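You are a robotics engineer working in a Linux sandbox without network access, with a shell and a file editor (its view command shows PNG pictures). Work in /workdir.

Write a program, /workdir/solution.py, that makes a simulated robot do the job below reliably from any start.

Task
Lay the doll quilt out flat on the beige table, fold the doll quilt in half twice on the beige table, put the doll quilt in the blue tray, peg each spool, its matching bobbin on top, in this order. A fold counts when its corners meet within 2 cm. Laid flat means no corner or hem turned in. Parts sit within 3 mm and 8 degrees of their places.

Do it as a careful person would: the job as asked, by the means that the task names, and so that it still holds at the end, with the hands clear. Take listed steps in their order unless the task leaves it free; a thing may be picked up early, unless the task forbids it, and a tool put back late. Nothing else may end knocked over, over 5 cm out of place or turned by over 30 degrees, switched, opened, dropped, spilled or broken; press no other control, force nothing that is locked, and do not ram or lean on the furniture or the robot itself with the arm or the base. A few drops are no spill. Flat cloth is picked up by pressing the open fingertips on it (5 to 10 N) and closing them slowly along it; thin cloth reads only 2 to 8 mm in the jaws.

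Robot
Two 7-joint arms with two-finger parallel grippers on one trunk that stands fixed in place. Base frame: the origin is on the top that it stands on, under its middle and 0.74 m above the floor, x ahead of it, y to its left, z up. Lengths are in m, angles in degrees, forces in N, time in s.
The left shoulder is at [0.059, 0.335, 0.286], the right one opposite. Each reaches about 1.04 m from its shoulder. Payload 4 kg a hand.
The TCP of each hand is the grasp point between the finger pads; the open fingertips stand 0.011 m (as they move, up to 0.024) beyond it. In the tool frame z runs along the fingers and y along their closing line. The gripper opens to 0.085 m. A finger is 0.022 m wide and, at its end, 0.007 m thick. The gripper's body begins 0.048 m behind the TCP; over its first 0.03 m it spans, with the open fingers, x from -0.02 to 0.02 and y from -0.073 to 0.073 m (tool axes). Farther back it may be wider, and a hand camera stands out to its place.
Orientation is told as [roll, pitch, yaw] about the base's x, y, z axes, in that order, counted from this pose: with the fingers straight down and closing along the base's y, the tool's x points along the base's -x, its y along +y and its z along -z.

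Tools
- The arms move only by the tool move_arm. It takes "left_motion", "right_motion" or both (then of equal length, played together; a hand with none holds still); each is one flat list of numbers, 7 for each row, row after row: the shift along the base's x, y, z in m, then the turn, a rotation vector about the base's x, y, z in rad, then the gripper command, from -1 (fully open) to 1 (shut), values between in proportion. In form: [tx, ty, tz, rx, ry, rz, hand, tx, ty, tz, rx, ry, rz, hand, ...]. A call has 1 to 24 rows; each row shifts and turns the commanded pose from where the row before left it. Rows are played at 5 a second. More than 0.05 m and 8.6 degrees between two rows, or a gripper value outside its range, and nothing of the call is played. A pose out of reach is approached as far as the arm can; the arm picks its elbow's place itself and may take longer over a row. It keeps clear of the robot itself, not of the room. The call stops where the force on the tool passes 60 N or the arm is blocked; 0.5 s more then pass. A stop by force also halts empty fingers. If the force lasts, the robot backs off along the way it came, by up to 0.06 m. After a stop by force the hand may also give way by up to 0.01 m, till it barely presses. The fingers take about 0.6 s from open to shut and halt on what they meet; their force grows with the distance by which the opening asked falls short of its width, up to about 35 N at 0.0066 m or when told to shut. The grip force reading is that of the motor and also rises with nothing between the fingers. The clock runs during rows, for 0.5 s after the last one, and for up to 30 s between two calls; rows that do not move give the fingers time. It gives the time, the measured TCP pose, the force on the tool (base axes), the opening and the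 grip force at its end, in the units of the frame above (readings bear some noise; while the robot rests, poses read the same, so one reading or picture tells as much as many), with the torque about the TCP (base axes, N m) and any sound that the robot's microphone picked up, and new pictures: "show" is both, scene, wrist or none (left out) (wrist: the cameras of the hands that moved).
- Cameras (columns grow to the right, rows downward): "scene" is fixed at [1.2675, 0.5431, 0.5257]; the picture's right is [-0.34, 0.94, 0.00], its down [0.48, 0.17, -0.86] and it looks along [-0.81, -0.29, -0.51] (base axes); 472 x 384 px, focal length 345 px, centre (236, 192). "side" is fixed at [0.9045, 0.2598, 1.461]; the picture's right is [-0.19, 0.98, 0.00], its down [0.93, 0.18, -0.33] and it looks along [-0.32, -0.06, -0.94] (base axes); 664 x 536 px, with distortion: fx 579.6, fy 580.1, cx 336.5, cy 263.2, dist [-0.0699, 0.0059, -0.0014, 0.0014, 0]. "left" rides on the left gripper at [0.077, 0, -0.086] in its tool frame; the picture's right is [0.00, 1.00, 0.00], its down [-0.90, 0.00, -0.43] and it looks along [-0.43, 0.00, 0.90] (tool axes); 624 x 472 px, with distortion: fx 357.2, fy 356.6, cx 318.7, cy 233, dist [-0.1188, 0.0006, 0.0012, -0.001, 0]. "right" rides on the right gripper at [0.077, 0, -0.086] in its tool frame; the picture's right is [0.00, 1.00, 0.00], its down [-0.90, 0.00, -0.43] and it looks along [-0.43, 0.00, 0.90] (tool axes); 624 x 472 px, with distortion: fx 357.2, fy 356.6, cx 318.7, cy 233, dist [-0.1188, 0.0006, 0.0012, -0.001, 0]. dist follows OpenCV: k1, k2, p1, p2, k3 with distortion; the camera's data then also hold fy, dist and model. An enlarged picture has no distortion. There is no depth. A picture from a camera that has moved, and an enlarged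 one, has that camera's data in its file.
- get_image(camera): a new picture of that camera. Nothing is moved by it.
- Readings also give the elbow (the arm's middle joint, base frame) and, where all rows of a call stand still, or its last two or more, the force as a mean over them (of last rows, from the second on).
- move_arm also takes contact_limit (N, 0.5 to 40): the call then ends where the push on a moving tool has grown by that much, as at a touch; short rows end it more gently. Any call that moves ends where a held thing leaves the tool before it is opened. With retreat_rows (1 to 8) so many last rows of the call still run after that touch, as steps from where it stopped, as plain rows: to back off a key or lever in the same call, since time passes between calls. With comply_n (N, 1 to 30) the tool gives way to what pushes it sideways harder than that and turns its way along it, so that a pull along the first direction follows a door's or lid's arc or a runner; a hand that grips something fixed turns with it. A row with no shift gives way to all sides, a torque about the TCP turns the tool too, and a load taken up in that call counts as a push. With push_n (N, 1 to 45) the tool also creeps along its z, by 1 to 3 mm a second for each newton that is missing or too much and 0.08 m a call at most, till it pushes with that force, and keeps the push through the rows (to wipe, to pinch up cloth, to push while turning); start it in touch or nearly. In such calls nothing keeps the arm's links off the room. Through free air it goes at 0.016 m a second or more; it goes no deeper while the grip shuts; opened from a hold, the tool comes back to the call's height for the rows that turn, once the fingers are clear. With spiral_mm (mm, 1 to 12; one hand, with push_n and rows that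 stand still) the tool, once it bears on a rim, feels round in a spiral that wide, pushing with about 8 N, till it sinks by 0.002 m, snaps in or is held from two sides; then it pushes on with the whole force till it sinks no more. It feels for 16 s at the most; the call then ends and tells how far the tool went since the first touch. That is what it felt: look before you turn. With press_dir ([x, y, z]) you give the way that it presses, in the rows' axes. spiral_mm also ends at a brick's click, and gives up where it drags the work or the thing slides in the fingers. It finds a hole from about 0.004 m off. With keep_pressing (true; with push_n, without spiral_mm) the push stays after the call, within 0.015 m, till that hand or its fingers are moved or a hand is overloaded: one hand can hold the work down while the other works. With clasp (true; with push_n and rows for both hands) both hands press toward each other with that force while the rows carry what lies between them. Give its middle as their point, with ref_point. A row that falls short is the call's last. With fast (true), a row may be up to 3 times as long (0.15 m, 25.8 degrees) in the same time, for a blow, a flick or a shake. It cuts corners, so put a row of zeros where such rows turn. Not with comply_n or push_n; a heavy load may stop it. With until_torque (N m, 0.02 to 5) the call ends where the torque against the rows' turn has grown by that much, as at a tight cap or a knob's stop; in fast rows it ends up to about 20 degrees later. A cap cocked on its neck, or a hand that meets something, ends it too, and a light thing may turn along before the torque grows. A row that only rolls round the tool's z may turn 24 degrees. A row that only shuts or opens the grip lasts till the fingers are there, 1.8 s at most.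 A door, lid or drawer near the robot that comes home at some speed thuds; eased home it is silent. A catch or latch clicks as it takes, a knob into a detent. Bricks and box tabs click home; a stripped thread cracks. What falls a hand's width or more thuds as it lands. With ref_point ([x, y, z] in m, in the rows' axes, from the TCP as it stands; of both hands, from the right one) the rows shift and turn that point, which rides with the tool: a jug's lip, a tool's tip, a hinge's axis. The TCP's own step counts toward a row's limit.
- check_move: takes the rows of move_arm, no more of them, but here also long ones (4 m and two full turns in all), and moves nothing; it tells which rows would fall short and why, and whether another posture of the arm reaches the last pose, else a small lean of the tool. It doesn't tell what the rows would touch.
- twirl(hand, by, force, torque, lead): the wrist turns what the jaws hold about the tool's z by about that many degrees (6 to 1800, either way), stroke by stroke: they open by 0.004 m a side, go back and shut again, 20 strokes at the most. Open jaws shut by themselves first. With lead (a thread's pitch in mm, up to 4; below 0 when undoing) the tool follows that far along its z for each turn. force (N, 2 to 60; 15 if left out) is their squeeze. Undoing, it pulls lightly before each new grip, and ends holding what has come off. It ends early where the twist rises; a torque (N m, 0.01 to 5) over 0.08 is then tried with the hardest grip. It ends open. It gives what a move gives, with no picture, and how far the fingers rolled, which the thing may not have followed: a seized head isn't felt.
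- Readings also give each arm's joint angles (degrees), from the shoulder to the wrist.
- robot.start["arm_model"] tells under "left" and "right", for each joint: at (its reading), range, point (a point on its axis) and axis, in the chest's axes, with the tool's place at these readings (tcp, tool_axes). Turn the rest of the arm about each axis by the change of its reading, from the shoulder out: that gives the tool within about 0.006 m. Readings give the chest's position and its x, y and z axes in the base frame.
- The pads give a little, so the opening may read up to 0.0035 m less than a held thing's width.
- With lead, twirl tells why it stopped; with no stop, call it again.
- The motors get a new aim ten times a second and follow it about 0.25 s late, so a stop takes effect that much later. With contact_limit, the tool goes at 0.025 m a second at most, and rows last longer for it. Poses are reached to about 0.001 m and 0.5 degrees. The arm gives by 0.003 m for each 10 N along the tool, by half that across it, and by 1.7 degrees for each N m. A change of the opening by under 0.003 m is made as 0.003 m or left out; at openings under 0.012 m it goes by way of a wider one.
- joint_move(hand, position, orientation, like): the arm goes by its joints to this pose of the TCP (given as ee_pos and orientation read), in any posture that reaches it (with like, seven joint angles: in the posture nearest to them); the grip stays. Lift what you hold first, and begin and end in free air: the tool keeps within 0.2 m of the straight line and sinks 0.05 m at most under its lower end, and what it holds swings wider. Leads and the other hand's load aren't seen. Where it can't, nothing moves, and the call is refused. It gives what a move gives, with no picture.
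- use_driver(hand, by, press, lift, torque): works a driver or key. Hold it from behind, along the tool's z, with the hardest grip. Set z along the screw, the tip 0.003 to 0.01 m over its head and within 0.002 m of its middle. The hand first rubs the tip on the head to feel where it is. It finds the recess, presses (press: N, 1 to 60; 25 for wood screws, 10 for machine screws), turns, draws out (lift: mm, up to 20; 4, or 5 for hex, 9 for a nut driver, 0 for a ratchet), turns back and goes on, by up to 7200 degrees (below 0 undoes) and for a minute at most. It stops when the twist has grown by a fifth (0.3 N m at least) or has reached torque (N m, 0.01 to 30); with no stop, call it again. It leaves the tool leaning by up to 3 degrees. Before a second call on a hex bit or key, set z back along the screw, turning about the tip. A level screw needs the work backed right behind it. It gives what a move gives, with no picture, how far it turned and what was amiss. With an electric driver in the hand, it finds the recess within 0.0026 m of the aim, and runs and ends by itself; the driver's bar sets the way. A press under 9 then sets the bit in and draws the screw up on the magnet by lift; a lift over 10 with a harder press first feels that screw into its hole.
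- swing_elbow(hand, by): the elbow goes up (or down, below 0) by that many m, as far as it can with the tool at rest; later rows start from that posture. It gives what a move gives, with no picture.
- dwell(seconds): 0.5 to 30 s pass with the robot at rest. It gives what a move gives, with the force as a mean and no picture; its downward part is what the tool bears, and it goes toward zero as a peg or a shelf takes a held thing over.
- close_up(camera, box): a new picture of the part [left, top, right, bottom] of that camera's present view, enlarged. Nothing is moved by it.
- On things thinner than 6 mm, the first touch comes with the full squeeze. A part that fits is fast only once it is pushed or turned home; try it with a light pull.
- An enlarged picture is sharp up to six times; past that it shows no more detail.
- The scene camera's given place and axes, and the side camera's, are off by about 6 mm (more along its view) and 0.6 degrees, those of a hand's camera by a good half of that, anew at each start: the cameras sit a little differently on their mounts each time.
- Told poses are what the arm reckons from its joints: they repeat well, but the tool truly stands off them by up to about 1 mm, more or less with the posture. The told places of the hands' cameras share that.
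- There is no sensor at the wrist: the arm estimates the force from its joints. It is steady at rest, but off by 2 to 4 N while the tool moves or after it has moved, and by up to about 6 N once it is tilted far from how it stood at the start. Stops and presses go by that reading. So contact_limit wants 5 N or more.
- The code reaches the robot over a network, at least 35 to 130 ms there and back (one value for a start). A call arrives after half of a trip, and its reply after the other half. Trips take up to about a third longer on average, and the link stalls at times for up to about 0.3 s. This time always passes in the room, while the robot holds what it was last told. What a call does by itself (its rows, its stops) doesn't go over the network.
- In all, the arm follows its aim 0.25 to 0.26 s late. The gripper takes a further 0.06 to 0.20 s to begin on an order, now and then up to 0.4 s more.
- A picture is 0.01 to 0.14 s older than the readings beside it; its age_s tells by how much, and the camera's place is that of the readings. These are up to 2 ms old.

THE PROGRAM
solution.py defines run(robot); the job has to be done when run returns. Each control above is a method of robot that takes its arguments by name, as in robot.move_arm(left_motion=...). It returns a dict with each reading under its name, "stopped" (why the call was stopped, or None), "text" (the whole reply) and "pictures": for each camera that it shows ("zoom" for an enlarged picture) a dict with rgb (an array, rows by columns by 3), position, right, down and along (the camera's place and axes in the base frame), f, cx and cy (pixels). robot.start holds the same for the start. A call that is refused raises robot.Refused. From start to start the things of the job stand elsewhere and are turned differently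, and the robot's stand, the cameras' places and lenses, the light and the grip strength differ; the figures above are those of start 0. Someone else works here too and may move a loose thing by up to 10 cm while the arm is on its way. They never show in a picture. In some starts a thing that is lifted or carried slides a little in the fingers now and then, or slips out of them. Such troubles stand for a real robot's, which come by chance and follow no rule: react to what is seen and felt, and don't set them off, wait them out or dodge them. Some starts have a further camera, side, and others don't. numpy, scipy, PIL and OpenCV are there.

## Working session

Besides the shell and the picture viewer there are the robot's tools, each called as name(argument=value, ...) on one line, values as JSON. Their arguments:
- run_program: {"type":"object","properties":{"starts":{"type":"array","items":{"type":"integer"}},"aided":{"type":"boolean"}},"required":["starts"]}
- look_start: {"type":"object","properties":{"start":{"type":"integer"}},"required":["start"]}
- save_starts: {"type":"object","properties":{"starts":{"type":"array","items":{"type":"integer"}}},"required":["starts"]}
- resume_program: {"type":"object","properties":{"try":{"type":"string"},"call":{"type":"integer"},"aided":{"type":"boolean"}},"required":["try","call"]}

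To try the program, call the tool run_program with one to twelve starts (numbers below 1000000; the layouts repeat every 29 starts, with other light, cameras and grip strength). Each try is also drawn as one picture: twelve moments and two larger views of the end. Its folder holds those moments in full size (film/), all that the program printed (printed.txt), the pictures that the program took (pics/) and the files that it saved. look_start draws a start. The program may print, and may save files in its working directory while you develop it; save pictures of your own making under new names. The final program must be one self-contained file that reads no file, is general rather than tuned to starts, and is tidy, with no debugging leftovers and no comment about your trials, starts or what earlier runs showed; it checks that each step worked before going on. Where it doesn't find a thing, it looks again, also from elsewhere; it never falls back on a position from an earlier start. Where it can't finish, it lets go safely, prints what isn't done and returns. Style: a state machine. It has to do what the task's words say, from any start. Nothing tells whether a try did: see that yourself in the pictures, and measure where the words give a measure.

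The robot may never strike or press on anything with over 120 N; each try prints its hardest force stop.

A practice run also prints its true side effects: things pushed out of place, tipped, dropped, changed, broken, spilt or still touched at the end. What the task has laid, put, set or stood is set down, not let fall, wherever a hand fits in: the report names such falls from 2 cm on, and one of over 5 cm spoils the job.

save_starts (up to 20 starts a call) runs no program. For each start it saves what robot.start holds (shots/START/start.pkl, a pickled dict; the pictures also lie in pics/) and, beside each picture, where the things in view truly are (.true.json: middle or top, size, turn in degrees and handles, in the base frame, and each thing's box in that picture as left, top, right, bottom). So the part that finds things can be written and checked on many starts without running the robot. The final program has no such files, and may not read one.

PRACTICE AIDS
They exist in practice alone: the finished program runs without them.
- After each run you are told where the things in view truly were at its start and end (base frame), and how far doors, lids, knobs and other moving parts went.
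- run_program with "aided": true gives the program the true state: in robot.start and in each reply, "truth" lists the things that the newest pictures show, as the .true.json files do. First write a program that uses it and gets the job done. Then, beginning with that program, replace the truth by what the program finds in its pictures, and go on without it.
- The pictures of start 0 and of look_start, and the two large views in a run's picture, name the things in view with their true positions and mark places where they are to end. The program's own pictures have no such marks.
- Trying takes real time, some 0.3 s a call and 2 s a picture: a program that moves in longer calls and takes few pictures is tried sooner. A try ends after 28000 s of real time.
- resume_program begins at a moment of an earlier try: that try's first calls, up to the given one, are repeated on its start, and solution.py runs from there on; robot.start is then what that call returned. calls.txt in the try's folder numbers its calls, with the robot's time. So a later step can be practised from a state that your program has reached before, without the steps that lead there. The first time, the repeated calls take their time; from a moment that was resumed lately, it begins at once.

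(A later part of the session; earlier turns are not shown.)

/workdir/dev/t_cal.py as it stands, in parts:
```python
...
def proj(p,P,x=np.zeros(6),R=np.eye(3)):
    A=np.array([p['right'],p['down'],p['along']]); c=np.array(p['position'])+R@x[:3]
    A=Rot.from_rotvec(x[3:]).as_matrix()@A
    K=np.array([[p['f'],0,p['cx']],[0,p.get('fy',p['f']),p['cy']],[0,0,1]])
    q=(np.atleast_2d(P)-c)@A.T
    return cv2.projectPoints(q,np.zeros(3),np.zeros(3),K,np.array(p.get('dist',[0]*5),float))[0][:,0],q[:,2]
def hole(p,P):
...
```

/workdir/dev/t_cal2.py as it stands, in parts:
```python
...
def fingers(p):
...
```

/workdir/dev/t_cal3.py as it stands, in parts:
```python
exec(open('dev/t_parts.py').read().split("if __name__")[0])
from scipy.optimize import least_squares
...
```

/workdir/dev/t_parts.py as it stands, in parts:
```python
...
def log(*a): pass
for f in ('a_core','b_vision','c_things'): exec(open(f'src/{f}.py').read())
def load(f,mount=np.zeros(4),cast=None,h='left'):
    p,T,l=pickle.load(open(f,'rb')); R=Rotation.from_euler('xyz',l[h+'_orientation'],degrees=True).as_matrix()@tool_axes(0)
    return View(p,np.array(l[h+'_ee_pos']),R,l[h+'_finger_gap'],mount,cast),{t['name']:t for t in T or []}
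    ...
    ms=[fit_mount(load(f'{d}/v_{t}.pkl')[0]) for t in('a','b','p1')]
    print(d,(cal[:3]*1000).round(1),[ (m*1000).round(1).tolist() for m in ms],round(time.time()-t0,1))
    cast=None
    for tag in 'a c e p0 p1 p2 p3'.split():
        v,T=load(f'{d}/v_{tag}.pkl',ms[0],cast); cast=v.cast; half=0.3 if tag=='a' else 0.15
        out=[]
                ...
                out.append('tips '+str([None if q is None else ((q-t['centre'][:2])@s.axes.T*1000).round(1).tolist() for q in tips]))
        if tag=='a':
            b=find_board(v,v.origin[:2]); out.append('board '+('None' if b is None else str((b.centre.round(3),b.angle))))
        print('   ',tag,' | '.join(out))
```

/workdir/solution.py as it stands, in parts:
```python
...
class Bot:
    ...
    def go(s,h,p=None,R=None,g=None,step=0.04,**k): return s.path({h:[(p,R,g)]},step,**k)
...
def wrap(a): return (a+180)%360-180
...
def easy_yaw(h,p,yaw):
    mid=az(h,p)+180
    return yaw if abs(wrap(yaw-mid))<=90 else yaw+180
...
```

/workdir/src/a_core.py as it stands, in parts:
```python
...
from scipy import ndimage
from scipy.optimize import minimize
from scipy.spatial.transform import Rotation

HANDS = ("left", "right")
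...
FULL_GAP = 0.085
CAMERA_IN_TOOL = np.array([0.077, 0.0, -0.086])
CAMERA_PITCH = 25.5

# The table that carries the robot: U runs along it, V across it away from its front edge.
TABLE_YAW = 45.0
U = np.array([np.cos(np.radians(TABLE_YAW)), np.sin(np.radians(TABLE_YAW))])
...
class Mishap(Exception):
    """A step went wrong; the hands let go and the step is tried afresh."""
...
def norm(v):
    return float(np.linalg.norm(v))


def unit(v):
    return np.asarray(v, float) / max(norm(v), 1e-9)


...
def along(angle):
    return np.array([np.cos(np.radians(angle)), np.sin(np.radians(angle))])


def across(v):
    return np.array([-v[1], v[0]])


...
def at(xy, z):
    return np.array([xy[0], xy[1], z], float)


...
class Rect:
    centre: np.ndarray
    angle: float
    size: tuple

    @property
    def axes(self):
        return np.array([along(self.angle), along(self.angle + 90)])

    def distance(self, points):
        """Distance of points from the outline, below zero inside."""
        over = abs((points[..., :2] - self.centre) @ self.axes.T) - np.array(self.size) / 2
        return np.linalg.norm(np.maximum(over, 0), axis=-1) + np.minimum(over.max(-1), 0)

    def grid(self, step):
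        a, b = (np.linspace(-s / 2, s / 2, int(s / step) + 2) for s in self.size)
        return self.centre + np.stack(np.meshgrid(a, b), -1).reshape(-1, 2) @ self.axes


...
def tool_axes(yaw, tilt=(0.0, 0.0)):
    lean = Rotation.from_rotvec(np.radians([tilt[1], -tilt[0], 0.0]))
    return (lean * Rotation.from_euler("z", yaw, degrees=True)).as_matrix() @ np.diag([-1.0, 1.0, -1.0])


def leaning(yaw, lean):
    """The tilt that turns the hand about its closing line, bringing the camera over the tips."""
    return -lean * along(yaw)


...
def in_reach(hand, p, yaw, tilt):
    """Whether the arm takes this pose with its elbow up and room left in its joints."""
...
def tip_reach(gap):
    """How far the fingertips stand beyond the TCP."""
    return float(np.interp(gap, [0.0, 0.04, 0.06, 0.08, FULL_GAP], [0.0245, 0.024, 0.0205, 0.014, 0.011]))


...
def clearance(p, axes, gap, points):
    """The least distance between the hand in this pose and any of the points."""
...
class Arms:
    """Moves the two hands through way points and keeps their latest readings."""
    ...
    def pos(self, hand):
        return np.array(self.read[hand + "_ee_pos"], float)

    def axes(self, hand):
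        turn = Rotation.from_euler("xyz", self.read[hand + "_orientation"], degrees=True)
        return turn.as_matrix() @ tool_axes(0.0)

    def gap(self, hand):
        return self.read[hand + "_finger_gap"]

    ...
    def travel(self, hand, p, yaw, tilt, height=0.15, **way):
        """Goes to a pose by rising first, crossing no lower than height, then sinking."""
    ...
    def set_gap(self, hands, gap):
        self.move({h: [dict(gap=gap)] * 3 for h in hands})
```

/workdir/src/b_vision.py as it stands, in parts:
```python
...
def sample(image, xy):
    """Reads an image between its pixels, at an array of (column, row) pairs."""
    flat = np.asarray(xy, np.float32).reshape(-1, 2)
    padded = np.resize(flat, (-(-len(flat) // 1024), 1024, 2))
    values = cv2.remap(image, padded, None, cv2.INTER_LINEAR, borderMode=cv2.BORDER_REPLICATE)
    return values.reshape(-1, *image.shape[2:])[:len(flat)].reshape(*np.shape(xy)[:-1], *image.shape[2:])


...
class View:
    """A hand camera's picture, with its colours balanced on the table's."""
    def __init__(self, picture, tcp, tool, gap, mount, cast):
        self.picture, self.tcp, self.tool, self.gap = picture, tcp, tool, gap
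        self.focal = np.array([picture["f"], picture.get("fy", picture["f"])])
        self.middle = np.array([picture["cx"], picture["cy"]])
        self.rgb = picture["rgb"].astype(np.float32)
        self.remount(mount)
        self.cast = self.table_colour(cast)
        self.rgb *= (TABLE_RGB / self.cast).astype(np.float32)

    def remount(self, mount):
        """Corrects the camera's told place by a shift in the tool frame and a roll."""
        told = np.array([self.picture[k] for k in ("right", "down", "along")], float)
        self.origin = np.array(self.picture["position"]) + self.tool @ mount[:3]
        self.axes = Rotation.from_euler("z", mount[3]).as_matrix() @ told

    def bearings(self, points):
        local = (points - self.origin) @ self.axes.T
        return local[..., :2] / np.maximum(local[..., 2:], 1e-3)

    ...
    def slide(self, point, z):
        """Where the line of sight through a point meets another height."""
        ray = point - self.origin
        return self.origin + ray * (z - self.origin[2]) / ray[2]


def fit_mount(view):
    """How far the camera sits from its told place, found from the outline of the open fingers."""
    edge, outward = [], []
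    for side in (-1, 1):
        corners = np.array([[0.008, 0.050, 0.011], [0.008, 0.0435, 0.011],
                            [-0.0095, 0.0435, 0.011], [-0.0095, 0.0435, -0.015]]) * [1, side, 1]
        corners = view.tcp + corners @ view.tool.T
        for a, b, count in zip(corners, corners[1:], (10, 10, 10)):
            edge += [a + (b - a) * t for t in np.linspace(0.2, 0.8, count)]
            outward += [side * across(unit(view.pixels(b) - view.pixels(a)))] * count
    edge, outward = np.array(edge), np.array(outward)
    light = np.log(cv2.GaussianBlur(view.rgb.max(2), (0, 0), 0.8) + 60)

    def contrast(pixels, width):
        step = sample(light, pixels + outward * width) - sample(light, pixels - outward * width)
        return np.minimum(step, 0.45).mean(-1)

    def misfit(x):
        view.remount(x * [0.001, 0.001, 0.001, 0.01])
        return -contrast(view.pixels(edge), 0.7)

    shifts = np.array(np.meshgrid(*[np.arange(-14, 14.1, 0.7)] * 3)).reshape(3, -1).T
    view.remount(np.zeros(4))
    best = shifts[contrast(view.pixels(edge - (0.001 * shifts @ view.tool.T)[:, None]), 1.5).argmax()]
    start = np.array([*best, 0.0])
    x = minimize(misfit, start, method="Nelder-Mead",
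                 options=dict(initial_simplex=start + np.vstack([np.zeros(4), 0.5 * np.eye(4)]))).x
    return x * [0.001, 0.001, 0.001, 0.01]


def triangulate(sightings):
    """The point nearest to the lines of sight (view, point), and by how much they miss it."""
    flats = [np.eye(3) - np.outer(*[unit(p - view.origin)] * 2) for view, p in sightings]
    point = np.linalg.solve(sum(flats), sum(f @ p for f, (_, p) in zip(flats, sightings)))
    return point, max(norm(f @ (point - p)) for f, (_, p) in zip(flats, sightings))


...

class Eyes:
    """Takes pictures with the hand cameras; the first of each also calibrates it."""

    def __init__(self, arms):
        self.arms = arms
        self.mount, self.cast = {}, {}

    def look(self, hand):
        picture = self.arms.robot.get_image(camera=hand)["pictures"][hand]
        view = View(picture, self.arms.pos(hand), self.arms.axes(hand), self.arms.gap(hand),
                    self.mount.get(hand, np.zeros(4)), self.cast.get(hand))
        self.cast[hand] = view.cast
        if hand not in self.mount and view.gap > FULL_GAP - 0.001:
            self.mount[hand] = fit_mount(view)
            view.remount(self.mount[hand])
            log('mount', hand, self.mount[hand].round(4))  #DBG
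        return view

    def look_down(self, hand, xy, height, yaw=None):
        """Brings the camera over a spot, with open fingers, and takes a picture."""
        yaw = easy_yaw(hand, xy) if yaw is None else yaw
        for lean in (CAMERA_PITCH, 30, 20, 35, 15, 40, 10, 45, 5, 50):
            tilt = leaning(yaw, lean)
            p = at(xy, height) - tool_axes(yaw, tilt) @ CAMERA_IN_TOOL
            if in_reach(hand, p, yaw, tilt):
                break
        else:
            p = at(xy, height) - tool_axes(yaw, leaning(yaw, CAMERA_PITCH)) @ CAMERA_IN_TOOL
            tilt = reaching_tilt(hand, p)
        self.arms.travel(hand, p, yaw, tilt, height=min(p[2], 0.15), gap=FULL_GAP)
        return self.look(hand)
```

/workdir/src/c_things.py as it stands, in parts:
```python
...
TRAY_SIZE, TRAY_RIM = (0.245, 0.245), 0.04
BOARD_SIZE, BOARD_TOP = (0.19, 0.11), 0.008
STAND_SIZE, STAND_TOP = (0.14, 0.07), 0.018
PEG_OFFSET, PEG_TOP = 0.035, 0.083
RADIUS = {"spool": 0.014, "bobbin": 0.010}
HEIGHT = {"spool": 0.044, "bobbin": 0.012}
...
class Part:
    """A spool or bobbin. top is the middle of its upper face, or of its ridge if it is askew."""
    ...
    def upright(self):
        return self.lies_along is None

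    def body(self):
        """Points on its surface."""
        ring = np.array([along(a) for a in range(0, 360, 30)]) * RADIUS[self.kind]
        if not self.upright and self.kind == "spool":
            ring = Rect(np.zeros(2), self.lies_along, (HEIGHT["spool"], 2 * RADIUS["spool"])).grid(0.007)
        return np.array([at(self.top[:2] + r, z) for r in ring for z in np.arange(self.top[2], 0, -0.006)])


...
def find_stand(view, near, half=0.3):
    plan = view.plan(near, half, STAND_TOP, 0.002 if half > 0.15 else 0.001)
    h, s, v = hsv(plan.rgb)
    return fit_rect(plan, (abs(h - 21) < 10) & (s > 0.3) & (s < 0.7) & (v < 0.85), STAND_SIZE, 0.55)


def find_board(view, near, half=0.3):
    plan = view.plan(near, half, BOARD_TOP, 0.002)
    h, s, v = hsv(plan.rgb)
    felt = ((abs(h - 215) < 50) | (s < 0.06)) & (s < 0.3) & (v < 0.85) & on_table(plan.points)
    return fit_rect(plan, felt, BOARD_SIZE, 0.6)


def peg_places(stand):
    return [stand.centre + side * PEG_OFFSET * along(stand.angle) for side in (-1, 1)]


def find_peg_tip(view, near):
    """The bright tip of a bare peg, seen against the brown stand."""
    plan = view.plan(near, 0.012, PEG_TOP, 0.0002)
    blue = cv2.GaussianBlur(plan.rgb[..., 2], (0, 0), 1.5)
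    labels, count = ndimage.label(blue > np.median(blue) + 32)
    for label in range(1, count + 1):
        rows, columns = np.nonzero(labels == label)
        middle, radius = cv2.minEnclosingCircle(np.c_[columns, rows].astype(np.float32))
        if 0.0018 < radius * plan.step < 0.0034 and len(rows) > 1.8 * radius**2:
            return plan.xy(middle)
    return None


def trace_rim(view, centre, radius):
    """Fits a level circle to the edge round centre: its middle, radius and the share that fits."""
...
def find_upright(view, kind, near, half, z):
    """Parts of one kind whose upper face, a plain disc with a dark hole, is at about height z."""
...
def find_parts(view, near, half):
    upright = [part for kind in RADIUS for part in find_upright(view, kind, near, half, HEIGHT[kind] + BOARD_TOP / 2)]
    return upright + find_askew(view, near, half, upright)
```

```bash
cd /workdir; python3 - <<'E'
import re
s=open('src/b_vision.py').read()
a=s.index('def fit_mount'); b=s.index('def triangulate')
s=s[:a]+'''def fit_mount(view):
    """How far the camera sits from its told place, found from the outline of the open fingers."""
    edge, outward = [], []
    for side in (-1, 1):
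        corners = view.tcp + (FINGER_OUTLINE * [1, side, 1]) @ view.tool.T
        for a, b in zip(corners, corners[1:]):
            edge += [a + (b - a) * t for t in np.linspace(0.2, 0.8, 10)]
            outward += [side * across(unit(view.pixels(b) - view.pixels(a)))] * 10
    edge, outward = np.array(edge), np.array(outward)
    light = cv2.GaussianBlur(view.rgb.max(2), (0, 0), 0.8)

    def contrast(shifts_mm, width):
        pixels = view.pixels(edge - (0.001 * shifts_mm @ view.tool.T)[..., None, :])
        step = sample(light, pixels + outward * width) - sample(light, pixels - outward * width)
        return np.sqrt(np.maximum(step, 0) + 5).mean(-1)

    shifts = np.array(np.meshgrid(*[np.arange(-14, 14.1, 0.7)] * 3)).reshape(3, -1).T
    best = shifts[contrast(shifts, 1.5).argmax()]
    fine = best + shifts[abs(shifts).max(1) < 7.1] / 6
    return view.mount + 0.001 * fine[contrast(fine, 0.7).argmax()]


'''+s[b:]
a=s.index('    def remount'); b=s.index('    def bearings')
s=s[:a]+'''    @property
    def origin(self):
        return np.array(self.picture["position"]) + self.tool @ self.mount

'''+s[b:]
s=s.replace('''self.picture, self.tcp, self.tool, self.gap = picture, tcp, tool, gap''','''self.picture, self.tcp, self.tool, self.gap, self.mount = picture, tcp, tool, gap, mount
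        self.axes = np.array([picture[k] for k in ("right", "down", "along")], float)''').replace("        self.remount(mount)\n","")
a=s.index('class Eyes'); b=s.index('    def look_down')
s=s[:a]+'''class Eyes:
    """Takes pictures with the hand cameras; the first few of each also calibrate it."""

    def __init__(self, arms):
        self.arms = arms
        self.mounts = {h: [] for h in HANDS}
        self.cast = {}

    def look(self, hand):
        picture = self.arms.robot.get_image(camera=hand)["pictures"][hand]
        view = View(picture, self.arms.pos(hand), self.arms.axes(hand), self.arms.gap(hand),
                    np.zeros(3), self.cast.get(hand))
        self.cast[hand] = view.cast
        if len(self.mounts[hand]) < 5 and view.gap > FULL_GAP - 0.001:
            self.mounts[hand].append(fit_mount(view))
            log('mount', hand, self.mounts[hand][-1].round(4))  #DBG
        if self.mounts[hand]:
            view.mount = np.median(self.mounts[hand], 0)
        keep(view, hand)  #DBG
        return view

'''+s[b:]
open('src/b_vision.py','w').write(s)
s=open('src/a_core.py').read()
s=s.replace("from scipy.optimize import minimize\n","")
s=s.replace("CAMERA_PITCH = 25.5\n","""CAMERA_PITCH = 25.5
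FINGER_OUTLINE = np.array([[0.0081, 0.050, 0.011], [0.0081, 0.043, 0.011],
                           [-0.0115, 0.043, 0.011], [-0.0115, 0.043, -0.015]])
""")
open('src/a_core.py','w').write(s)
s=open('dev/t_parts.py').read().replace('np.zeros(4)','np.zeros(3)').replace("ms[0],cast","np.median(ms,0),cast").replace("(m*1000).round","((m-cal[:3])*1000).round")
s=s.replace("        if tag=='a':","""            if tag in('c','e'):
                for k,q in enumerate(peg_places(s)):
                    q=find_peg_tip(v,q)
                    if q is not None: S[k].append((v,at(q,PEG_TOP)))
        if tag=='a':""").replace("    cast=None\n","    cast=None; S=[[],[]]\n").replace("print('   ',tag,","if tag in 'a c p2': print('   ',tag,")
s+="    print([ (triangulate(x)[0]*1000).round(1) for x in S if len(x)==2])\n"
open('dev/t_parts.py','w').write(s)
E
python3 dev/t_parts.py | cut -c1-170
```

```text
runs/020_start0 [-2.3 -1.9 -9.1] [[1.5, 0.4, 0.4], [0.9, 0.6, 0.4], [0.7, 1.4, 0.2]] 1.9
    a ts:N 2.1 | os:o 2.9 | ob:o 2.2 | tb:t 3.2 | stand 2.9 0 | board (array([0.778, 0.253]), 48.0)
    c os:o 2.0 | stand 1.7 0 | tips [[-33.4, 1.3], [34.2, 1.2]]
    p2 os:N 0.9 | ob:o 0.8 | tb:t 1.0
[array([680.7, 337.2,  80.1]), array([704.1, 401.3,  81.1])]
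runs/020_start10 [ 0.7 -1.9 -2.3] [[-1.1, -0.1, -0.9], [-1.4, 0.3, -0.6], [-0.6, -0.6, -0.7]] 1.9
    a ts:t 1.1 | os:o 1.0 | ob:o 1.6 | tb:t 1.1 | stand 1.5 -1 | board (array([0.775, 0.251]), 41.0)
    c tb:t 0.3 | stand 0.5 0 | tips [[-34.5, 0.6], [33.3, 0.1]]
    p2 ts:t 1.1 | os:N 1.0 | ob:o 1.5 | tb:t 1.1
[array([607.5, 315.8,  80.9]), array([661.7, 357.8,  81.2])]
runs/020_start13 [-0.6 -0.3 -5.2] [[0.2, 0.7, -0.3], [-0.1, 0.4, -0.4], [-0.1, 1.0, -0.4]] 1.8
    a os:o 3.8 | ts:t 3.7 | tb:t 4.1 | ob:o 3.1 | stand 3.3 0 | board (array([0.781, 0.255]), 44.0)
    c os:o 2.5 | ts:t 2.4 | stand 1.6 0 | tips [[-33.7, 0.9], [34.0, 1.0]]
    p2 os:N 2.1 | tb:t 2.9 | ob:o 1.6
[array([687.7, 375.3,  80.8])]
runs/020_start18 [ 3.3  0.9 -3.2] [[1.0, -0.5, 0.1], [0.6, -0.5, 0.3], [0.7, -0.9, 0.1]] 1.8
    a os:o 2.0 | tb:t 2.0 | ob:o 2.0 | ts:t@108 1.6 | stand 2.3 0 | board (array([0.783, 0.247]), 40.0)
    c os:o 1.0 | ob:o 0.4 | ts:t@108 1.2 | stand 1.4 0 | tips [[-34.3, 1.4], [34.0, 1.0]]
    p2 os:N 1.7 | tb:t 0.7 | ob:o 1.0 | ts:t@109 5.1
[array([709.7, 380.9,  81.3])]
runs/020_start2 [ 3.3 -1.5 -1. ] [[2.0, 0.5, 0.1], [1.8, 0.2, -0.2], [1.5, 0.5, -0.0]] 1.8
    a os:o 0.5 | ts:t 1.2 | ob:o 1.3 | tb:t 1.4 | stand 1.4 0 | board (array([0.783, 0.242]), 39.0)
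    c os:o 1.0 | tb:t 0.4 | stand 0.1 0 | tips [[-33.8, -0.0], [33.8, -0.0]]
    p2 os:N 1.1 | ts:t 0.8 | ob:o 0.4
[array([714.9, 402.8,  81. ])]
runs/020_start21 [-5.6 -3.6  2.9] [[-0.7, -0.5, -0.4], [-0.6, -0.4, -0.5], [-0.8, -0.3, -0.7]] 1.9
    a ts:t 1.2 | os:o 1.3 | tb:t 1.1 | ob:o 2.2 | stand 2.2 0 | board (array([0.785, 0.256]), 45.0)
    c os:o 0.6 | stand 1.1 0 | tips [[-33.7, 0.1], [33.9, 0.5]]
    p2 os:N 0.4 | ob:o 0.9 | FALSE Part(kind='bobbin', colour='teal', top=array([0.77801892, 0.14921521, 0.018     ]), lies_along=270.0)
[array([702.8, 354.7,  81.1])]
runs/020_start23 [ 0.9  0.  -1.9] [[-0.5, 1.0, -0.9], [-0.5, 1.0, -0.6], [-0.7, 1.1, -0.8]] 1.9
    a ts:t 3.5 | os:o 3.6 | ob:o 4.0 | tb:t@209 5.5 | stand 4.9 0 | board (array([0.791, 0.276]), 41.0)
    c os:o 2.0 | ob:o 2.1 | stand 2.1 0 | tips [[-33.8, 1.4], [34.3, 1.7]]
    p2 os:N 1.5 | ob:o 1.6 | tb:t@270 8.0
[array([705.2, 372.5,  81.5])]
runs/020_start24 [ 1.7  4.7 -3. ] [[-0.2, -0.9, -0.9], [-0.5, -1.3, -1.0], [0.0, -1.2, -0.8]] 1.9
    a ts:N 0.8 | os:o 1.1 | tb:t 0.9 | ob:o 0.6 | stand 0.3 0 | board (array([0.776, 0.259]), 42.0)
    c os:o 0.8 | stand 0.3 0 | tips [[-33.8, 1.4], [34.2, 0.7]]
    p2 os:N 1.3 | ob:o 1.0
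[array([651.3, 348.5,  81. ]), array([712.8, 379.4,  80.8])]
runs/020_start27 [-2.2 -2.5  0.9] [[-0.3, 0.0, 0.7], [-0.7, -0.1, 0.9], [-0.6, 0.2, 0.8]] 1.8
    a ts:N 0.7 | os:o 2.3 | ob:o 2.4 | tb:t 0.8 | stand 1.0 0 | board (array([0.783, 0.247]), 43.0)
    c ts:t 2.4 | os:o 3.2 | ob:o 3.4 | stand 2.5 0 | tips [[-32.3, 1.8], [35.5, 2.2]]
    p2 os:N 0.9 | ob:o 1.0 | stand 1.8 0
[array([729.9, 360.5,  80.2])]
runs/020_start7 [-0.4  0.3 -2.3] [[0.9, -0.1, -0.6], [0.6, -0.1, -0.4], [0.9, 1.0, -0.1]] 1.7
    a ts:t 2.0 | os:o 2.1 | ob:o 2.7 | tb:t 2.1 | stand 1.4 0 | board (array([0.784, 0.258]), 46.0)
    c os:o 2.0 | tb:t 1.6 | stand 2.2 0 | tips [[-33.3, -0.3], [34.6, 0.0]]
    p2 ts:t 1.6 | os:N 0.7 | ob:o 1.5 | stand 4.0 0
[array([692.7, 357.7,  81.6])]
```

```bash
cd /workdir; sed -i 's/^PEG_OFFSET, PEG_TOP = 0.035, 0.083/PEG_OFFSET, PEG_TOP, PEG_CHAMFER = 0.034, 0.083, 0.002/; s/view.plan(near, 0.012, PEG_TOP, 0.0002)/view.plan(near, 0.012, PEG_TOP - PEG_CHAMFER, 0.0002)/' src/c_things.py
cat > src/d_parts.py <<'E'


# ---------------------------------------------------------------------------- the table's things

class Scene:
    """Where the rigid things were last seen."""

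    def __init__(self):
        self.tray = self.stand = self.board = None
        self.parts = {}
        self.heap = np.zeros((0, 2))

    def note_stand(self, stand):
        """Keeps the stand's direction, and so the order of its pegs, as it was."""
        if stand is not None:
            if self.stand is not None and abs(wrap(stand.angle - self.stand.angle)) > 90:
                stand.angle += 180
            self.stand = stand

    def obstacles(self, without=None):
        """Points on everything that a hand has to keep clear of."""
        points = [part.body() for key, part in self.parts.items() if key != without]
        for rect, top in ((self.stand, STAND_TOP), (self.tray, TRAY_RIM)):
            if rect is not None:
                points.append([at(xy, top) for xy in rect.grid(0.006)])
        if self.board is not None:
            rim = Rect(self.board.centre, self.board.angle, np.add(BOARD_SIZE, 0.012))
            points.append([at(xy, BOARD_TOP - 0.002) for xy in rim.grid(0.006)])
        if self.stand is not None:
            points += [[at(xy, z) for z in np.arange(PEG_TOP + 0.004, 0, -0.005)] for xy in peg_places(self.stand)]
        points.append([at(xy, z) for xy in self.heap for z in (0.02, 0.04)])
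        return np.vstack([np.reshape(p, (-1, 3)) for p in points])


@dataclass
class Hold:
    """A part in the left hand: its top's middle in the tool frame, and the lean that keeps it upright."""
    kind: str
    colour: str
    offset: np.ndarray
    lean: float

    def tcp(self, top, yaw):
        return top - tool_axes(yaw, leaning(yaw, self.lean)) @ self.offset


class PartHandler:
    """Picks, sets down and pegs spools and bobbins with the left hand, the one that reaches them."""

    HAND = "left"
    CARRY_HEIGHT = 0.145
    JAW_ROOM = 0.016

    def __init__(self, arms, eyes, scene):
        self.arms, self.eyes, self.scene = arms, eyes, scene

    def choose_pose(self, tcp_for, gap, poses, without=None):
        """Of (yaw, lean) pairs, the one in reach that best keeps clear of other things."""
        points = self.scene.obstacles(without)
        points = points[np.linalg.norm(points[:, :2] - tcp_for(*poses[0])[:2], axis=1) < 0.25]
        ranked = []
        for yaw, lean in poses:
            p, tilt = tcp_for(yaw, lean), leaning(yaw, lean)
            if all(in_reach(self.HAND, q, yaw, tilt) for q in (p, at(p, self.CARRY_HEIGHT))):
                room = clearance(p, tool_axes(yaw, tilt), gap, points)
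                effort = abs(lean) + 0.1 * abs(wrap(yaw - easy_yaw(self.HAND, p)))
                ranked.append((effort - 6000 * min(room, 0.003) - 2000 * min(room, 0.009), yaw, lean, room))
        if not ranked:
            raise Mishap("out of reach")
        log('pose', np.round(min(ranked), 3))  #DBG
        return min(ranked)[1:3]

    def yaws(self, xy):
        return easy_yaw(self.HAND, xy) + np.arange(-120, 121, 10)

    def locate(self, key):
        """Finds a part afresh from two sides, which also gives its height."""
        part = self.scene.parts.pop(key)
        sideways = across(along(easy_yaw(self.HAND, part.top)))
        sightings = []
        for side in (-1, 1):
            view = self.eyes.look_down(self.HAND, part.top[:2] + side * 0.045 * sideways, 0.25)
            seen = [p for p in find_parts(view, part.top, 0.14)
                    if p.kind == part.kind and p.colour in (part.colour, None)]
            if seen:
                part = min(seen, key=lambda p: (p.colour is None) * 0.03 + (not p.upright) * 0.01 + norm(p.top - part.top))
                part.colour = key[0]
                sightings.append((view, part))
        self.scene.note_stand(find_stand(view, view.origin, 0.2))
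        if len(sightings) < 2:
            raise Mishap("the %s %s isn't where it was" % key)
        top, miss = triangulate([(view, p.top) for view, p in sightings])
        log('locate', key, top.round(4), round(miss, 4), [p.lies_along for _, p in sightings], true_top(key))  #DBG
        askew = [p for _, p in sightings if not p.upright]
        if askew:
            part = Part(part.kind, part.colour, at(top, askew[0].top[2]), askew[0].lies_along)
        elif miss < 0.002 and -0.004 < top[2] - HEIGHT[part.kind] < STAND_TOP + 0.004:
            part.top = top
        else:
            raise Mishap("the %s %s moved" % key)
        self.scene.parts[key] = part
        return part

    @staticmethod
    def grasp_point(part, yaw, lean):
        """The TCP that puts the pads on a part's middle, the fingertips just off what it stands on."""
        axes = tool_axes(yaw, leaning(yaw, lean))
        lowest = axes @ [-0.011 * (1 if lean >= 0 else -1), 0, tip_reach(0.03)]
        ground = max(part.top[2] - HEIGHT[part.kind], 0.0) if part.upright else 0.0
        if part.kind == "spool" and part.upright:
            return at(part.top, ground + 0.028) - 0.005 * axes[:, 2]
        inset = 0.011 * (1 - abs(lean) / 50) * (1 if lean >= 0 else -1)
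        return at(part.top[:2] + inset * along(yaw), ground + 0.0015) - lowest

    def pick(self, key, poses=None):
        """Takes a part up to carrying height."""
        arms, hand = self.arms, self.HAND
        part = self.locate(key)
        gap = 2 * RADIUS[part.kind] + self.JAW_ROOM
        if poses is None:
            yaws = self.yaws(part.top) if part.upright or part.kind == "bobbin" else part.lies_along + np.array([0, 180])
            poses = [(yaw, lean) for yaw in yaws for lean in range(0, 46, 5)]
        yaw, lean = self.choose_pose(lambda *pose: self.grasp_point(part, *pose), gap, poses, key)
        p = self.grasp_point(part, yaw, lean)
        arms.travel(hand, at(p, part.top[2] + 0.045), yaw, leaning(yaw, lean), self.CARRY_HEIGHT, gap=gap)
        view = self.eyes.look(hand)
        if part.upright:
            seen = find_upright(view, part.kind, part.top, 0.015, part.top[2])
            log('pregrasp', [(s.top - part.top).round(4) for s in seen])  #DBG
            if not seen or norm(seen[0].top - part.top) > 0.006:
                raise Mishap("the %s %s isn't under the hand" % key)
            part.top = seen[0].top
            p = self.grasp_point(part, yaw, lean)
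        arms.go(hand, dict(p=at(p, part.top[2] + 0.03), yaw=yaw, tilt=leaning(yaw, lean)))
        if arms.go(hand, dict(p=p), step=0.005, contact_limit=6):
            log('touched', arms.pos(hand) - p)  #DBG
            if arms.pos(hand)[2] > p[2] + 0.004:
                raise Mishap("a finger came down on something beside the %s %s" % key)
            arms.go(hand, dict(p=arms.pos(hand) + [0, 0, 0.003]))
        arms.set_gap([hand], 0.0)
        offset = arms.axes(hand).T @ (part.top - arms.pos(hand))
        hold = Hold(part.kind, part.colour, offset * [1, 0, 1], lean)
        log('closed', arms.gap(hand), (arms.pos(hand) - p).round(4), offset.round(4))  #DBG
        del self.scene.parts[key]
        self.check_grip(hold)
        arms.go(hand, dict(p=at(arms.pos(hand), self.CARRY_HEIGHT)), step=0.03)
        self.check_grip(hold)
        return hold, part

    def check_grip(self, hold):
        if self.arms.gap(self.HAND) < HEIGHT["bobbin"] - 0.004:
            raise Mishap("the %s %s isn't in the hand" % (hold.colour, hold.kind))

    def see_hold(self, view, hold):
        """Measures where the part sits in the fingers; tells whether it shows upright there."""
        top = view.tcp + view.tool @ hold.offset
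        seen = find_upright(view, hold.kind, top, 0.012, top[2])
        if not seen:
            return False
        top, radius, _ = trace_rim(view, seen[0].top, RADIUS[hold.kind])
        drop = (view.origin[2] - top[2]) * (RADIUS[hold.kind] / radius - 1)
        log('hold', (view.tool.T @ (top - view.tcp) - hold.offset).round(4), round(drop, 4), round(_, 2))  #DBG
        if abs(drop) > 0.003:
            top = view.slide(top, top[2] - drop)
        hold.offset = view.tool.T @ (top - view.tcp)
        return True

    def let_go(self, width):
        self.arms.set_gap([self.HAND], width + self.JAW_ROOM)
        self.arms.go(self.HAND, dict(p=at(self.arms.pos(self.HAND), self.CARRY_HEIGHT)), step=0.03)

    def lower(self, z):
        """Sinks till the hand or what it holds touches, then takes the push off again."""
        touched = self.arms.go(self.HAND, dict(p=at(self.arms.pos(self.HAND), z)), step=0.005, contact_limit=6)
        if "left the tool" in (self.arms.read["stopped"] or ""):
            raise Mishap("the part slipped out")
        return touched

    def free_spot(self, spots):
        """The first of these spots that has a hand's room round it, else the roomiest."""
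        points = self.scene.obstacles()[:, :2]
        return max(spots, key=lambda xy: min(np.linalg.norm(points - xy, axis=1).min(), 0.075))

    def set_down(self, hold, xy, height=None, yaws=None):
        """Stands the held part on the table; height is that of its top there."""
        top = at(xy, HEIGHT[hold.kind] if height is None else height)
        gap = 2 * RADIUS[hold.kind] + self.JAW_ROOM
        poses = [(yaw, hold.lean) for yaw in (self.yaws(xy) if yaws is None else yaws)]
        yaw, _ = self.choose_pose(lambda yaw, _: hold.tcp(top, yaw), gap, poses)
        p = hold.tcp(top, yaw)
        self.arms.travel(self.HAND, p + [0, 0, 0.022], yaw, leaning(yaw, hold.lean), self.CARRY_HEIGHT)
        self.lower(p[2] - 0.008)
        self.let_go(2 * RADIUS[hold.kind])
        self.scene.parts[hold.colour, hold.kind] = Part(hold.kind, hold.colour, top)

    def sight_peg(self, hold, index, yaw):
        """Holds the part above a peg so that the camera sees both; gives the peg's place."""
        arms, hand = self.arms, self.HAND
        axes = tool_axes(yaw, leaning(yaw, hold.lean))
        sight = axes @ Rotation.from_euler("y", -min(hold.lean + 4, 18), degrees=True).apply([0, 0, 1])
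        z = hold.tcp(at((0, 0), PEG_TOP + HEIGHT[hold.kind] + 0.016), yaw)[2]
        for _ in range(3):
            place = peg_places(self.scene.stand)[index]
            camera = axes @ CAMERA_IN_TOOL
            p = at(place, PEG_TOP) - sight * (z + camera[2] - PEG_TOP) / -sight[2] - camera
            arms.travel(hand, p, yaw, leaning(yaw, hold.lean), z)
            self.check_grip(hold)
            view = self.eyes.look(hand)
            if hold.kind == "spool":
                tip = find_peg_tip(view, place)
            else:
                tip, radius, share = trace_rim(view, at(place, STAND_TOP + HEIGHT["spool"]), RADIUS["spool"])
                log('spool rim', tip.round(4), radius, share)  #DBG
                tip = tip[:2] if share > 0.7 and abs(radius / RADIUS["spool"] - 1) < 0.08 else None
            if tip is not None:
                return view, tip
            arms.go(hand, dict(p=at(arms.pos(hand), 0.22), tilt=leaning(yaw, hold.lean)))
            self.scene.note_stand(find_stand(self.eyes.look(hand), place, 0.2))
        raise Mishap("the peg doesn't show")

    def peg(self, hold, index):
        """Threads the held part onto a peg and lets go once it is all the way down."""
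        arms, hand = self.arms, self.HAND
        seat = STAND_TOP + HEIGHT["spool"] + (HEIGHT["bobbin"] if hold.kind == "bobbin" else 0.0)
        place = peg_places(self.scene.stand)[index]
        points = Part("spool", "", at(peg_places(self.scene.stand)[1 - index], PEG_TOP)).body()
        yaws = [y for y in self.yaws(place) if in_reach(hand, hold.tcp(at(place, 0.15), y), y, leaning(y, hold.lean))]
        if not yaws:
            raise Mishap("the peg is out of reach")
        yaw = max(yaws, key=lambda y: -abs(wrap(y - easy_yaw(hand, place))) + 8000 * min(0.015, clearance(
            hold.tcp(at(place, seat), y), tool_axes(y, leaning(y, hold.lean)), 2 * RADIUS[hold.kind] + self.JAW_ROOM, points)))
        for nudge in ((0, 0), (0, 0), (1, 0), (-1, 0), (0, 1), (0, -1)):
            view, tip = self.sight_peg(hold, index, yaw)
            if not self.see_hold(view, hold):
                return False
            aim = tip + 0.0018 * (nudge[0] * along(yaw) + nudge[1] * across(along(yaw)))
            over = hold.tcp(at(aim, PEG_TOP + HEIGHT[hold.kind] + 0.005), yaw)
            pose = dict(yaw=yaw, tilt=leaning(yaw, hold.lean))
            arms.go(hand, dict(p=over + [0, 0, 0.008], **pose), step=0.03)
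            arms.go(hand, dict(p=over, **pose))
            log('over', (arms.pos(hand) - over).round(4), np.round(arms.pose(hand)[3:] - [yaw, *pose['tilt']], 2), true_over(self, hold))  #DBG
            down = hold.tcp(at(aim, seat), yaw)
            touched = self.lower(down[2] - 0.006)
            short = arms.pos(hand)[2] - down[2]
            log('pegged', hold.kind, touched, round(short, 4), arms.read['left_ft_force'])  #DBG
            if short < 0.005:
                self.let_go(2 * RADIUS[hold.kind])
                return True
            arms.go(hand, dict(p=at(arms.pos(hand), over[2] + 0.01)), step=0.02)
        return False
E
cat > dev/dbg.py <<'E'


import pickle, time, traceback
_LOG = open('log.txt', 'w'); _S = dict(n=0, truth=None, t=0, t0=time.time(), hard=0)
def log(*a): print('%6.1f' % _S['t'], *a, file=_LOG, flush=True)
def keep(view, hand):
    _S['n'] += 1; name = 'v%03d_%s' % (_S['n'], hand)
    pic = dict(view.picture); ok, png = cv2.imencode('.png', pic.pop('rgb')[..., ::-1]); open(name + '.png', 'wb').write(png.tobytes())
    pickle.dump((pic, view.tcp, view.tool, view.gap, view.mount, view.cast, _S['truth']), open(name + '.pkl', 'wb'))
    log('   pic', name)
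def T(name):
    return (_S.get('all') or {}).get(name)
def true_top(key):
    t = T(key[0] + (' quilting spool' if key[1] == 'spool' else ' bobbin'))
    return t and (t['centre'][:2], t['foot_top_z'], t['tilt'])
def true_over(self, hold):
    if not _S.get('all'): return None
    self.arms.robot.get_image(camera='left')
    s = T('peg stand'); t = true_top((hold.colour, hold.kind))
    pegs = peg_places(Rect(np.array(s['centre'][:2]), s['yaw'], STAND_SIZE))
    return min((np.round((np.array(t[0]) - p) * 1000, 1) for p in pegs), key=norm), t[1:]
class Spy:
    def __init__(s, robot):
        s._r = robot; s.start = robot.start; s.Refused = robot.Refused; s.seen(robot.start); _S['calls'] = 0; _S['robot'] = s
    def seen(s, r):
        _S['t'] = r.get('time_s', _S['t'])
        if r.get('truth'):
            _S['truth'] = r['truth']; _S.setdefault('all', {}).update({t['name']: t for t in r['truth']})
    def __getattr__(s, name):
        def call(**k):
            r = getattr(s._r, name)(**k); s.seen(r); _S['calls'] += 1
            if r.get('stopped') and 'as much as was asked' not in r['stopped']: log('   STOP', r['stopped'][:150])
            return r
        return call
E
cat > dev/r_peg.py <<'E'

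def run(robot):
    robot = Spy(robot)
    arms = Arms(robot); eyes = Eyes(arms); scene = Scene(); ph = PartHandler(arms, eyes, scene)
    def survey():
        scene.parts = {}
        for u, v in ((0.66, -0.27), (0.50, -0.2)):
            view = eyes.look_down('left', U * u + V * v, 0.44, -135)
            if u > 0.6:
                scene.note_stand(find_stand(view, view.origin)); scene.board = find_board(view, view.origin)
            for p in find_parts(view, view.origin, 0.32):
                k = (p.colour, p.kind)
                if p.colour and k not in done and (k not in scene.parts or (p.upright and not scene.parts[k].upright)): scene.parts[k] = p
        log(scene.parts)
    done = []
    survey()
    for i, colour in enumerate(('orange', 'teal')):
        for kind in ('spool', 'bobbin'):
            for attempt in range(2):
                try:
                    if not scene.parts[colour, kind].upright: break
                    hold, part = ph.pick((colour, kind))
                    if ph.peg(hold, i): done.append((colour, kind)); break
                    ph.set_down(hold, ph.free_spot([U * u + V * -0.2 for u in (0.5, 0.4, 0.3)]))
                except (Mishap, KeyError) as e:
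                    log('MISHAP', e); arms.go('left', dict(p=at(arms.pos('left'), 0.15))); survey()
    eyes.look_down('left', scene.stand.centre + 0.06 * across(along(scene.stand.angle)), 0.25)
    log('DONE', done)
E
cat > dev/build.sh <<'E'
#!/bin/bash
# build.sh [harness]  -> solution.py ; "final" strips the debug lines
cd /workdir
if [ "$1" = final ]; then cat src/*.py | grep -v '#DBG' > solution.py
else cat src/*.py dev/dbg.py dev/$1.py > solution.py; fi
python3 -m py_compile solution.py && python3 -m pyflakes solution.py 2>/dev/null | head
E
chmod +x dev/build.sh; dev/build.sh r_peg
```

```text
(no output)
```

run_program(starts=[0,2,10,13,20,21], aided=true)

```text
start 0: the program ran to its end; ended at 162 s after 124 calls; force stops 0; side effects: none; picture: runs/021_start0/film.png
truly, at the start (base frame, m): doll quilt middle [0.53, 0.477, 0.019], its own corners [[0.569, 0.499, 0.003], [0.582, 0.421, 0.001], [0.423, 0.541, 0.001], [0.497, 0.623, 0.001]], 26% lying open; beige table top [0.172, 0.082, 0.0], turned 45.0 degrees; basket top [0.26, -0.167, 0.004], turned 35.0 degrees; peg stand middle [0.693, 0.369, 0.042], turned 70.0 degrees; teal quilting spool middle [0.627, 0.167, 0.022], turned -77.0 degrees; teal bobbin middle [0.885, 0.338, 0.006], turned -5.0 degrees; orange quilting spool middle [0.774, 0.284, 0.03], turned 47.0 degrees; orange bobbin middle [0.785, 0.217, 0.014], turned 47.0 degrees; blue tray middle [0.26, -0.167, 0.02], turned 35.0 degrees
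truly, at the end (base frame, m): doll quilt middle [0.53, 0.477, 0.019], its own corners [[0.569, 0.499, 0.003], [0.582, 0.421, 0.001], [0.423, 0.541, 0.001], [0.497, 0.623, 0.001]], 26% lying open; beige table top [0.172, 0.082, 0.0], turned 45.0 degrees; basket top [0.26, -0.167, 0.004], turned 35.0 degrees; peg stand middle [0.693, 0.369, 0.042], turned 70.0 degrees; teal quilting spool middle [0.425, 0.141, 0.022], turned -102.0 degrees; teal bobbin middle [0.643, 0.377, 0.01], turned 61.0 degrees; orange quilting spool middle [0.496, 0.213, 0.022], turned 36.0 degrees; orange bobbin middle [0.625, 0.328, 0.01], turned 168.0 degrees; peg stand parts board middle [0.78, 0.251, 0.004], turned 47.0 degrees; blue tray middle [0.26, -0.167, 0.02], turned 35.0 degrees

start 2: the program ran to its end; ended at 172 s after 142 calls; force stops 0; side effects: none; picture: runs/021_start2/film.png
truly, at the start (base frame, m): doll quilt middle [0.535, 0.447, 0.016], its own corners [[0.569, 0.455, 0.006], [0.591, 0.393, 0.001], [0.407, 0.473, 0.008], [0.51, 0.605, 0.002]], 31% lying open; beige table top [0.172, 0.082, 0.0], turned 45.0 degrees; basket top [0.236, -0.164, 0.004], turned 22.0 degrees; peg stand middle [0.696, 0.374, 0.042], turned 57.0 degrees; teal quilting spool middle [0.895, 0.327, 0.022], turned -23.0 degrees; teal bobbin middle [0.633, 0.239, 0.006], turned -6.0 degrees; orange quilting spool middle [0.782, 0.276, 0.03], turned 39.0 degrees; orange bobbin middle [0.784, 0.207, 0.014], turned 39.0 degrees; blue tray middle [0.236, -0.164, 0.02], turned 22.0 degrees
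truly, at the end (base frame, m): doll quilt middle [0.535, 0.447, 0.016], its own corners [[0.569, 0.455, 0.006], [0.591, 0.393, 0.001], [0.407, 0.473, 0.008], [0.51, 0.605, 0.002]], 31% lying open; beige table top [0.172, 0.082, 0.0], turned 45.0 degrees; basket top [0.236, -0.164, 0.004], turned 22.0 degrees; peg stand middle [0.696, 0.374, 0.042], turned 57.0 degrees; teal quilting spool middle [0.715, 0.403, 0.043], turned -97.0 degrees; teal bobbin middle [0.424, 0.142, 0.006], turned -25.0 degrees; orange quilting spool middle [0.494, 0.212, 0.022], turned 20.0 degrees; orange bobbin middle [0.508, 0.283, 0.006], turned 29.0 degrees; peg stand parts board middle [0.784, 0.242, 0.004], turned 39.0 degrees; blue tray middle [0.236, -0.164, 0.02], turned 22.0 degrees

start 10: the program ran to its end; ended at 182 s after 151 calls; force stops 0; side effects: none; picture: runs/021_start10/film.png
truly, at the start (base frame, m): doll quilt middle [0.511, 0.469, 0.02], its own corners [[0.557, 0.476, 0.001], [0.53, 0.386, 0.001], [0.4, 0.525, 0.001], [0.517, 0.623, 0.002]], 26% lying open; beige table top [0.172, 0.082, 0.0], turned 45.0 degrees; basket top [0.199, -0.154, 0.004], turned 40.0 degrees; peg stand middle [0.635, 0.337, 0.042], turned 38.0 degrees; teal quilting spool middle [0.738, 0.18, 0.03], turned 142.0 degrees; teal bobbin middle [0.718, 0.247, 0.014], turned 46.0 degrees; orange quilting spool middle [0.774, 0.284, 0.03], turned 40.0 degrees; orange bobbin middle [0.777, 0.215, 0.014], turned 40.0 degrees; blue tray middle [0.199, -0.154, 0.02], turned 40.0 degrees
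truly, at the end (base frame, m): doll quilt middle [0.511, 0.469, 0.02], its own corners [[0.557, 0.476, 0.001], [0.53, 0.386, 0.001], [0.4, 0.525, 0.001], [0.517, 0.623, 0.002]], 26% lying open; beige table top [0.172, 0.082, 0.0], turned 45.0 degrees; basket top [0.199, -0.154, 0.004], turned 40.0 degrees; peg stand middle [0.635, 0.337, 0.042], turned 38.0 degrees; teal quilting spool middle [0.425, 0.142, 0.022], turned 127.0 degrees; teal bobbin middle [0.551, 0.402, 0.007], turned 16.0 degrees; orange quilting spool middle [0.495, 0.212, 0.022], turned 28.0 degrees; orange bobbin middle [0.542, 0.315, 0.006], turned 31.0 degrees; peg stand parts board middle [0.776, 0.25, 0.004], turned 40.0 degrees; blue tray middle [0.199, -0.154, 0.02], turned 40.0 degrees

start 13: the program ran to its end; ended at 199 s after 178 calls; force stops 0; side effects: none; picture: runs/021_start13/film.png
truly, at the start (base frame, m): doll quilt middle [0.503, 0.514, 0.017], its own corners [[0.537, 0.526, 0.001], [0.531, 0.442, 0.001], [0.372, 0.6, 0.001], [0.54, 0.656, 0.001]], 28% lying open; beige table top [0.172, 0.082, 0.0], turned 45.0 degrees; basket top [0.206, -0.147, 0.004], turned 24.0 degrees; peg stand middle [0.668, 0.347, 0.042], turned 54.0 degrees; teal quilting spool middle [0.77, 0.444, 0.022], turned -152.0 degrees; teal bobbin middle [0.769, 0.169, 0.014], turned 176.0 degrees; orange quilting spool middle [0.779, 0.284, 0.03], turned 45.0 degrees; orange bobbin middle [0.787, 0.217, 0.014], turned 45.0 degrees; blue tray middle [0.206, -0.147, 0.02], turned 24.0 degrees
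truly, at the end (base frame, m): doll quilt middle [0.503, 0.514, 0.017], its own corners [[0.537, 0.526, 0.001], [0.531, 0.442, 0.001], [0.372, 0.6, 0.001], [0.54, 0.656, 0.001]], 28% lying open; beige table top [0.172, 0.082, 0.0], turned 45.0 degrees; basket top [0.206, -0.147, 0.004], turned 24.0 degrees; peg stand middle [0.668, 0.347, 0.042], turned 54.0 degrees; teal quilting spool middle [0.425, 0.142, 0.022], turned 171.0 degrees; teal bobbin middle [0.617, 0.42, 0.01], turned -76.0 degrees; orange quilting spool middle [0.493, 0.212, 0.022], turned 32.0 degrees; orange bobbin middle [0.558, 0.295, 0.006], turned 70.0 degrees; peg stand parts board middle [0.784, 0.251, 0.004], turned 45.0 degrees; cone stand base middle [0.466, 0.305, -0.227], turned 135.0 degrees; blue tray middle [0.206, -0.147, 0.02], turned 24.0 degrees

start 20: the program ran to its end; ended at 195 s after 160 calls; force stops 0; side effects: none; picture: runs/021_start20/film.png
truly, at the start (base frame, m): doll quilt middle [0.526, 0.493, 0.018], its own corners [[0.582, 0.489, 0.001], [0.545, 0.416, 0.001], [0.432, 0.588, 0.001], [0.579, 0.635, 0.001]], 25% lying open; beige table top [0.172, 0.082, 0.0], turned 45.0 degrees; basket top [0.212, -0.129, 0.004], turned 48.0 degrees; peg stand middle [0.69, 0.338, 0.042], turned 44.0 degrees; teal quilting spool middle [0.903, 0.335, 0.022], turned 125.0 degrees; teal bobbin middle [0.667, 0.422, 0.006], turned 155.0 degrees; orange quilting spool middle [0.779, 0.289, 0.03], turned 45.0 degrees; orange bobbin middle [0.787, 0.221, 0.014], turned 45.0 degrees; blue tray middle [0.212, -0.129, 0.02], turned 48.0 degrees
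truly, at the end (base frame, m): doll quilt middle [0.526, 0.493, 0.018], its own corners [[0.582, 0.489, 0.001], [0.545, 0.416, 0.001], [0.432, 0.588, 0.001], [0.579, 0.635, 0.001]], 25% lying open; beige table top [0.172, 0.082, 0.0], turned 45.0 degrees; basket top [0.212, -0.129, 0.004], turned 48.0 degrees; peg stand middle [0.69, 0.338, 0.042], turned 44.0 degrees; teal quilting spool middle [0.424, 0.142, 0.022], turned 67.0 degrees; teal bobbin middle [0.65, 0.452, 0.006], turned 11.0 degrees; orange quilting spool middle [0.495, 0.213, 0.022], turned 33.0 degrees; orange bobbin middle [0.605, 0.317, 0.006], turned 30.0 degrees; peg stand parts board middle [0.784, 0.256, 0.004], turned 45.0 degrees; cone stand base middle [0.466, 0.305, -0.227], turned 135.0 degrees; blue tray middle [0.212, -0.129, 0.02], turned 48.0 degrees

start 21: the program ran to its end; ended at 190 s after 159 calls; force stops 0; side effects: none; picture: runs/021_start21/film.png
truly, at the start (base frame, m): doll quilt middle [0.564, 0.502, 0.02], its own corners [[0.619, 0.502, 0.001], [0.565, 0.43, 0.001], [0.47, 0.591, 0.001], [0.628, 0.642, 0.001]], 28% lying open; beige table top [0.172, 0.082, 0.0], turned 45.0 degrees; basket top [0.276, -0.148, 0.004], turned 61.0 degrees; peg stand middle [0.671, 0.341, 0.042], turned 23.0 degrees; teal quilting spool middle [0.779, 0.136, 0.022], turned 115.0 degrees; teal bobbin middle [0.603, 0.099, 0.006], turned 50.0 degrees; orange quilting spool middle [0.779, 0.289, 0.03], turned 45.0 degrees; orange bobbin middle [0.787, 0.221, 0.014], turned 45.0 degrees; blue tray middle [0.276, -0.148, 0.02], turned 61.0 degrees
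truly, at the end (base frame, m): doll quilt middle [0.564, 0.502, 0.02], its own corners [[0.619, 0.502, 0.001], [0.565, 0.43, 0.001], [0.47, 0.591, 0.001], [0.628, 0.642, 0.001]], 28% lying open; beige table top [0.172, 0.082, 0.0], turned 45.0 degrees; basket top [0.276, -0.148, 0.004], turned 61.0 degrees; peg stand middle [0.74, 0.403, 0.042], turned 15.0 degrees; teal quilting spool middle [0.693, 0.293, 0.013], turned -92.0 degrees; teal bobbin middle [0.59, 0.111, 0.006], turned -177.0 degrees; orange quilting spool middle [0.373, 0.027, 0.013], turned -34.0 degrees; orange bobbin middle [0.637, 0.395, 0.006], turned -146.0 degrees; peg stand parts board middle [0.781, 0.249, 0.004], turned 45.0 degrees; blue tray middle [0.276, -0.148, 0.02], turned 61.0 degrees
```

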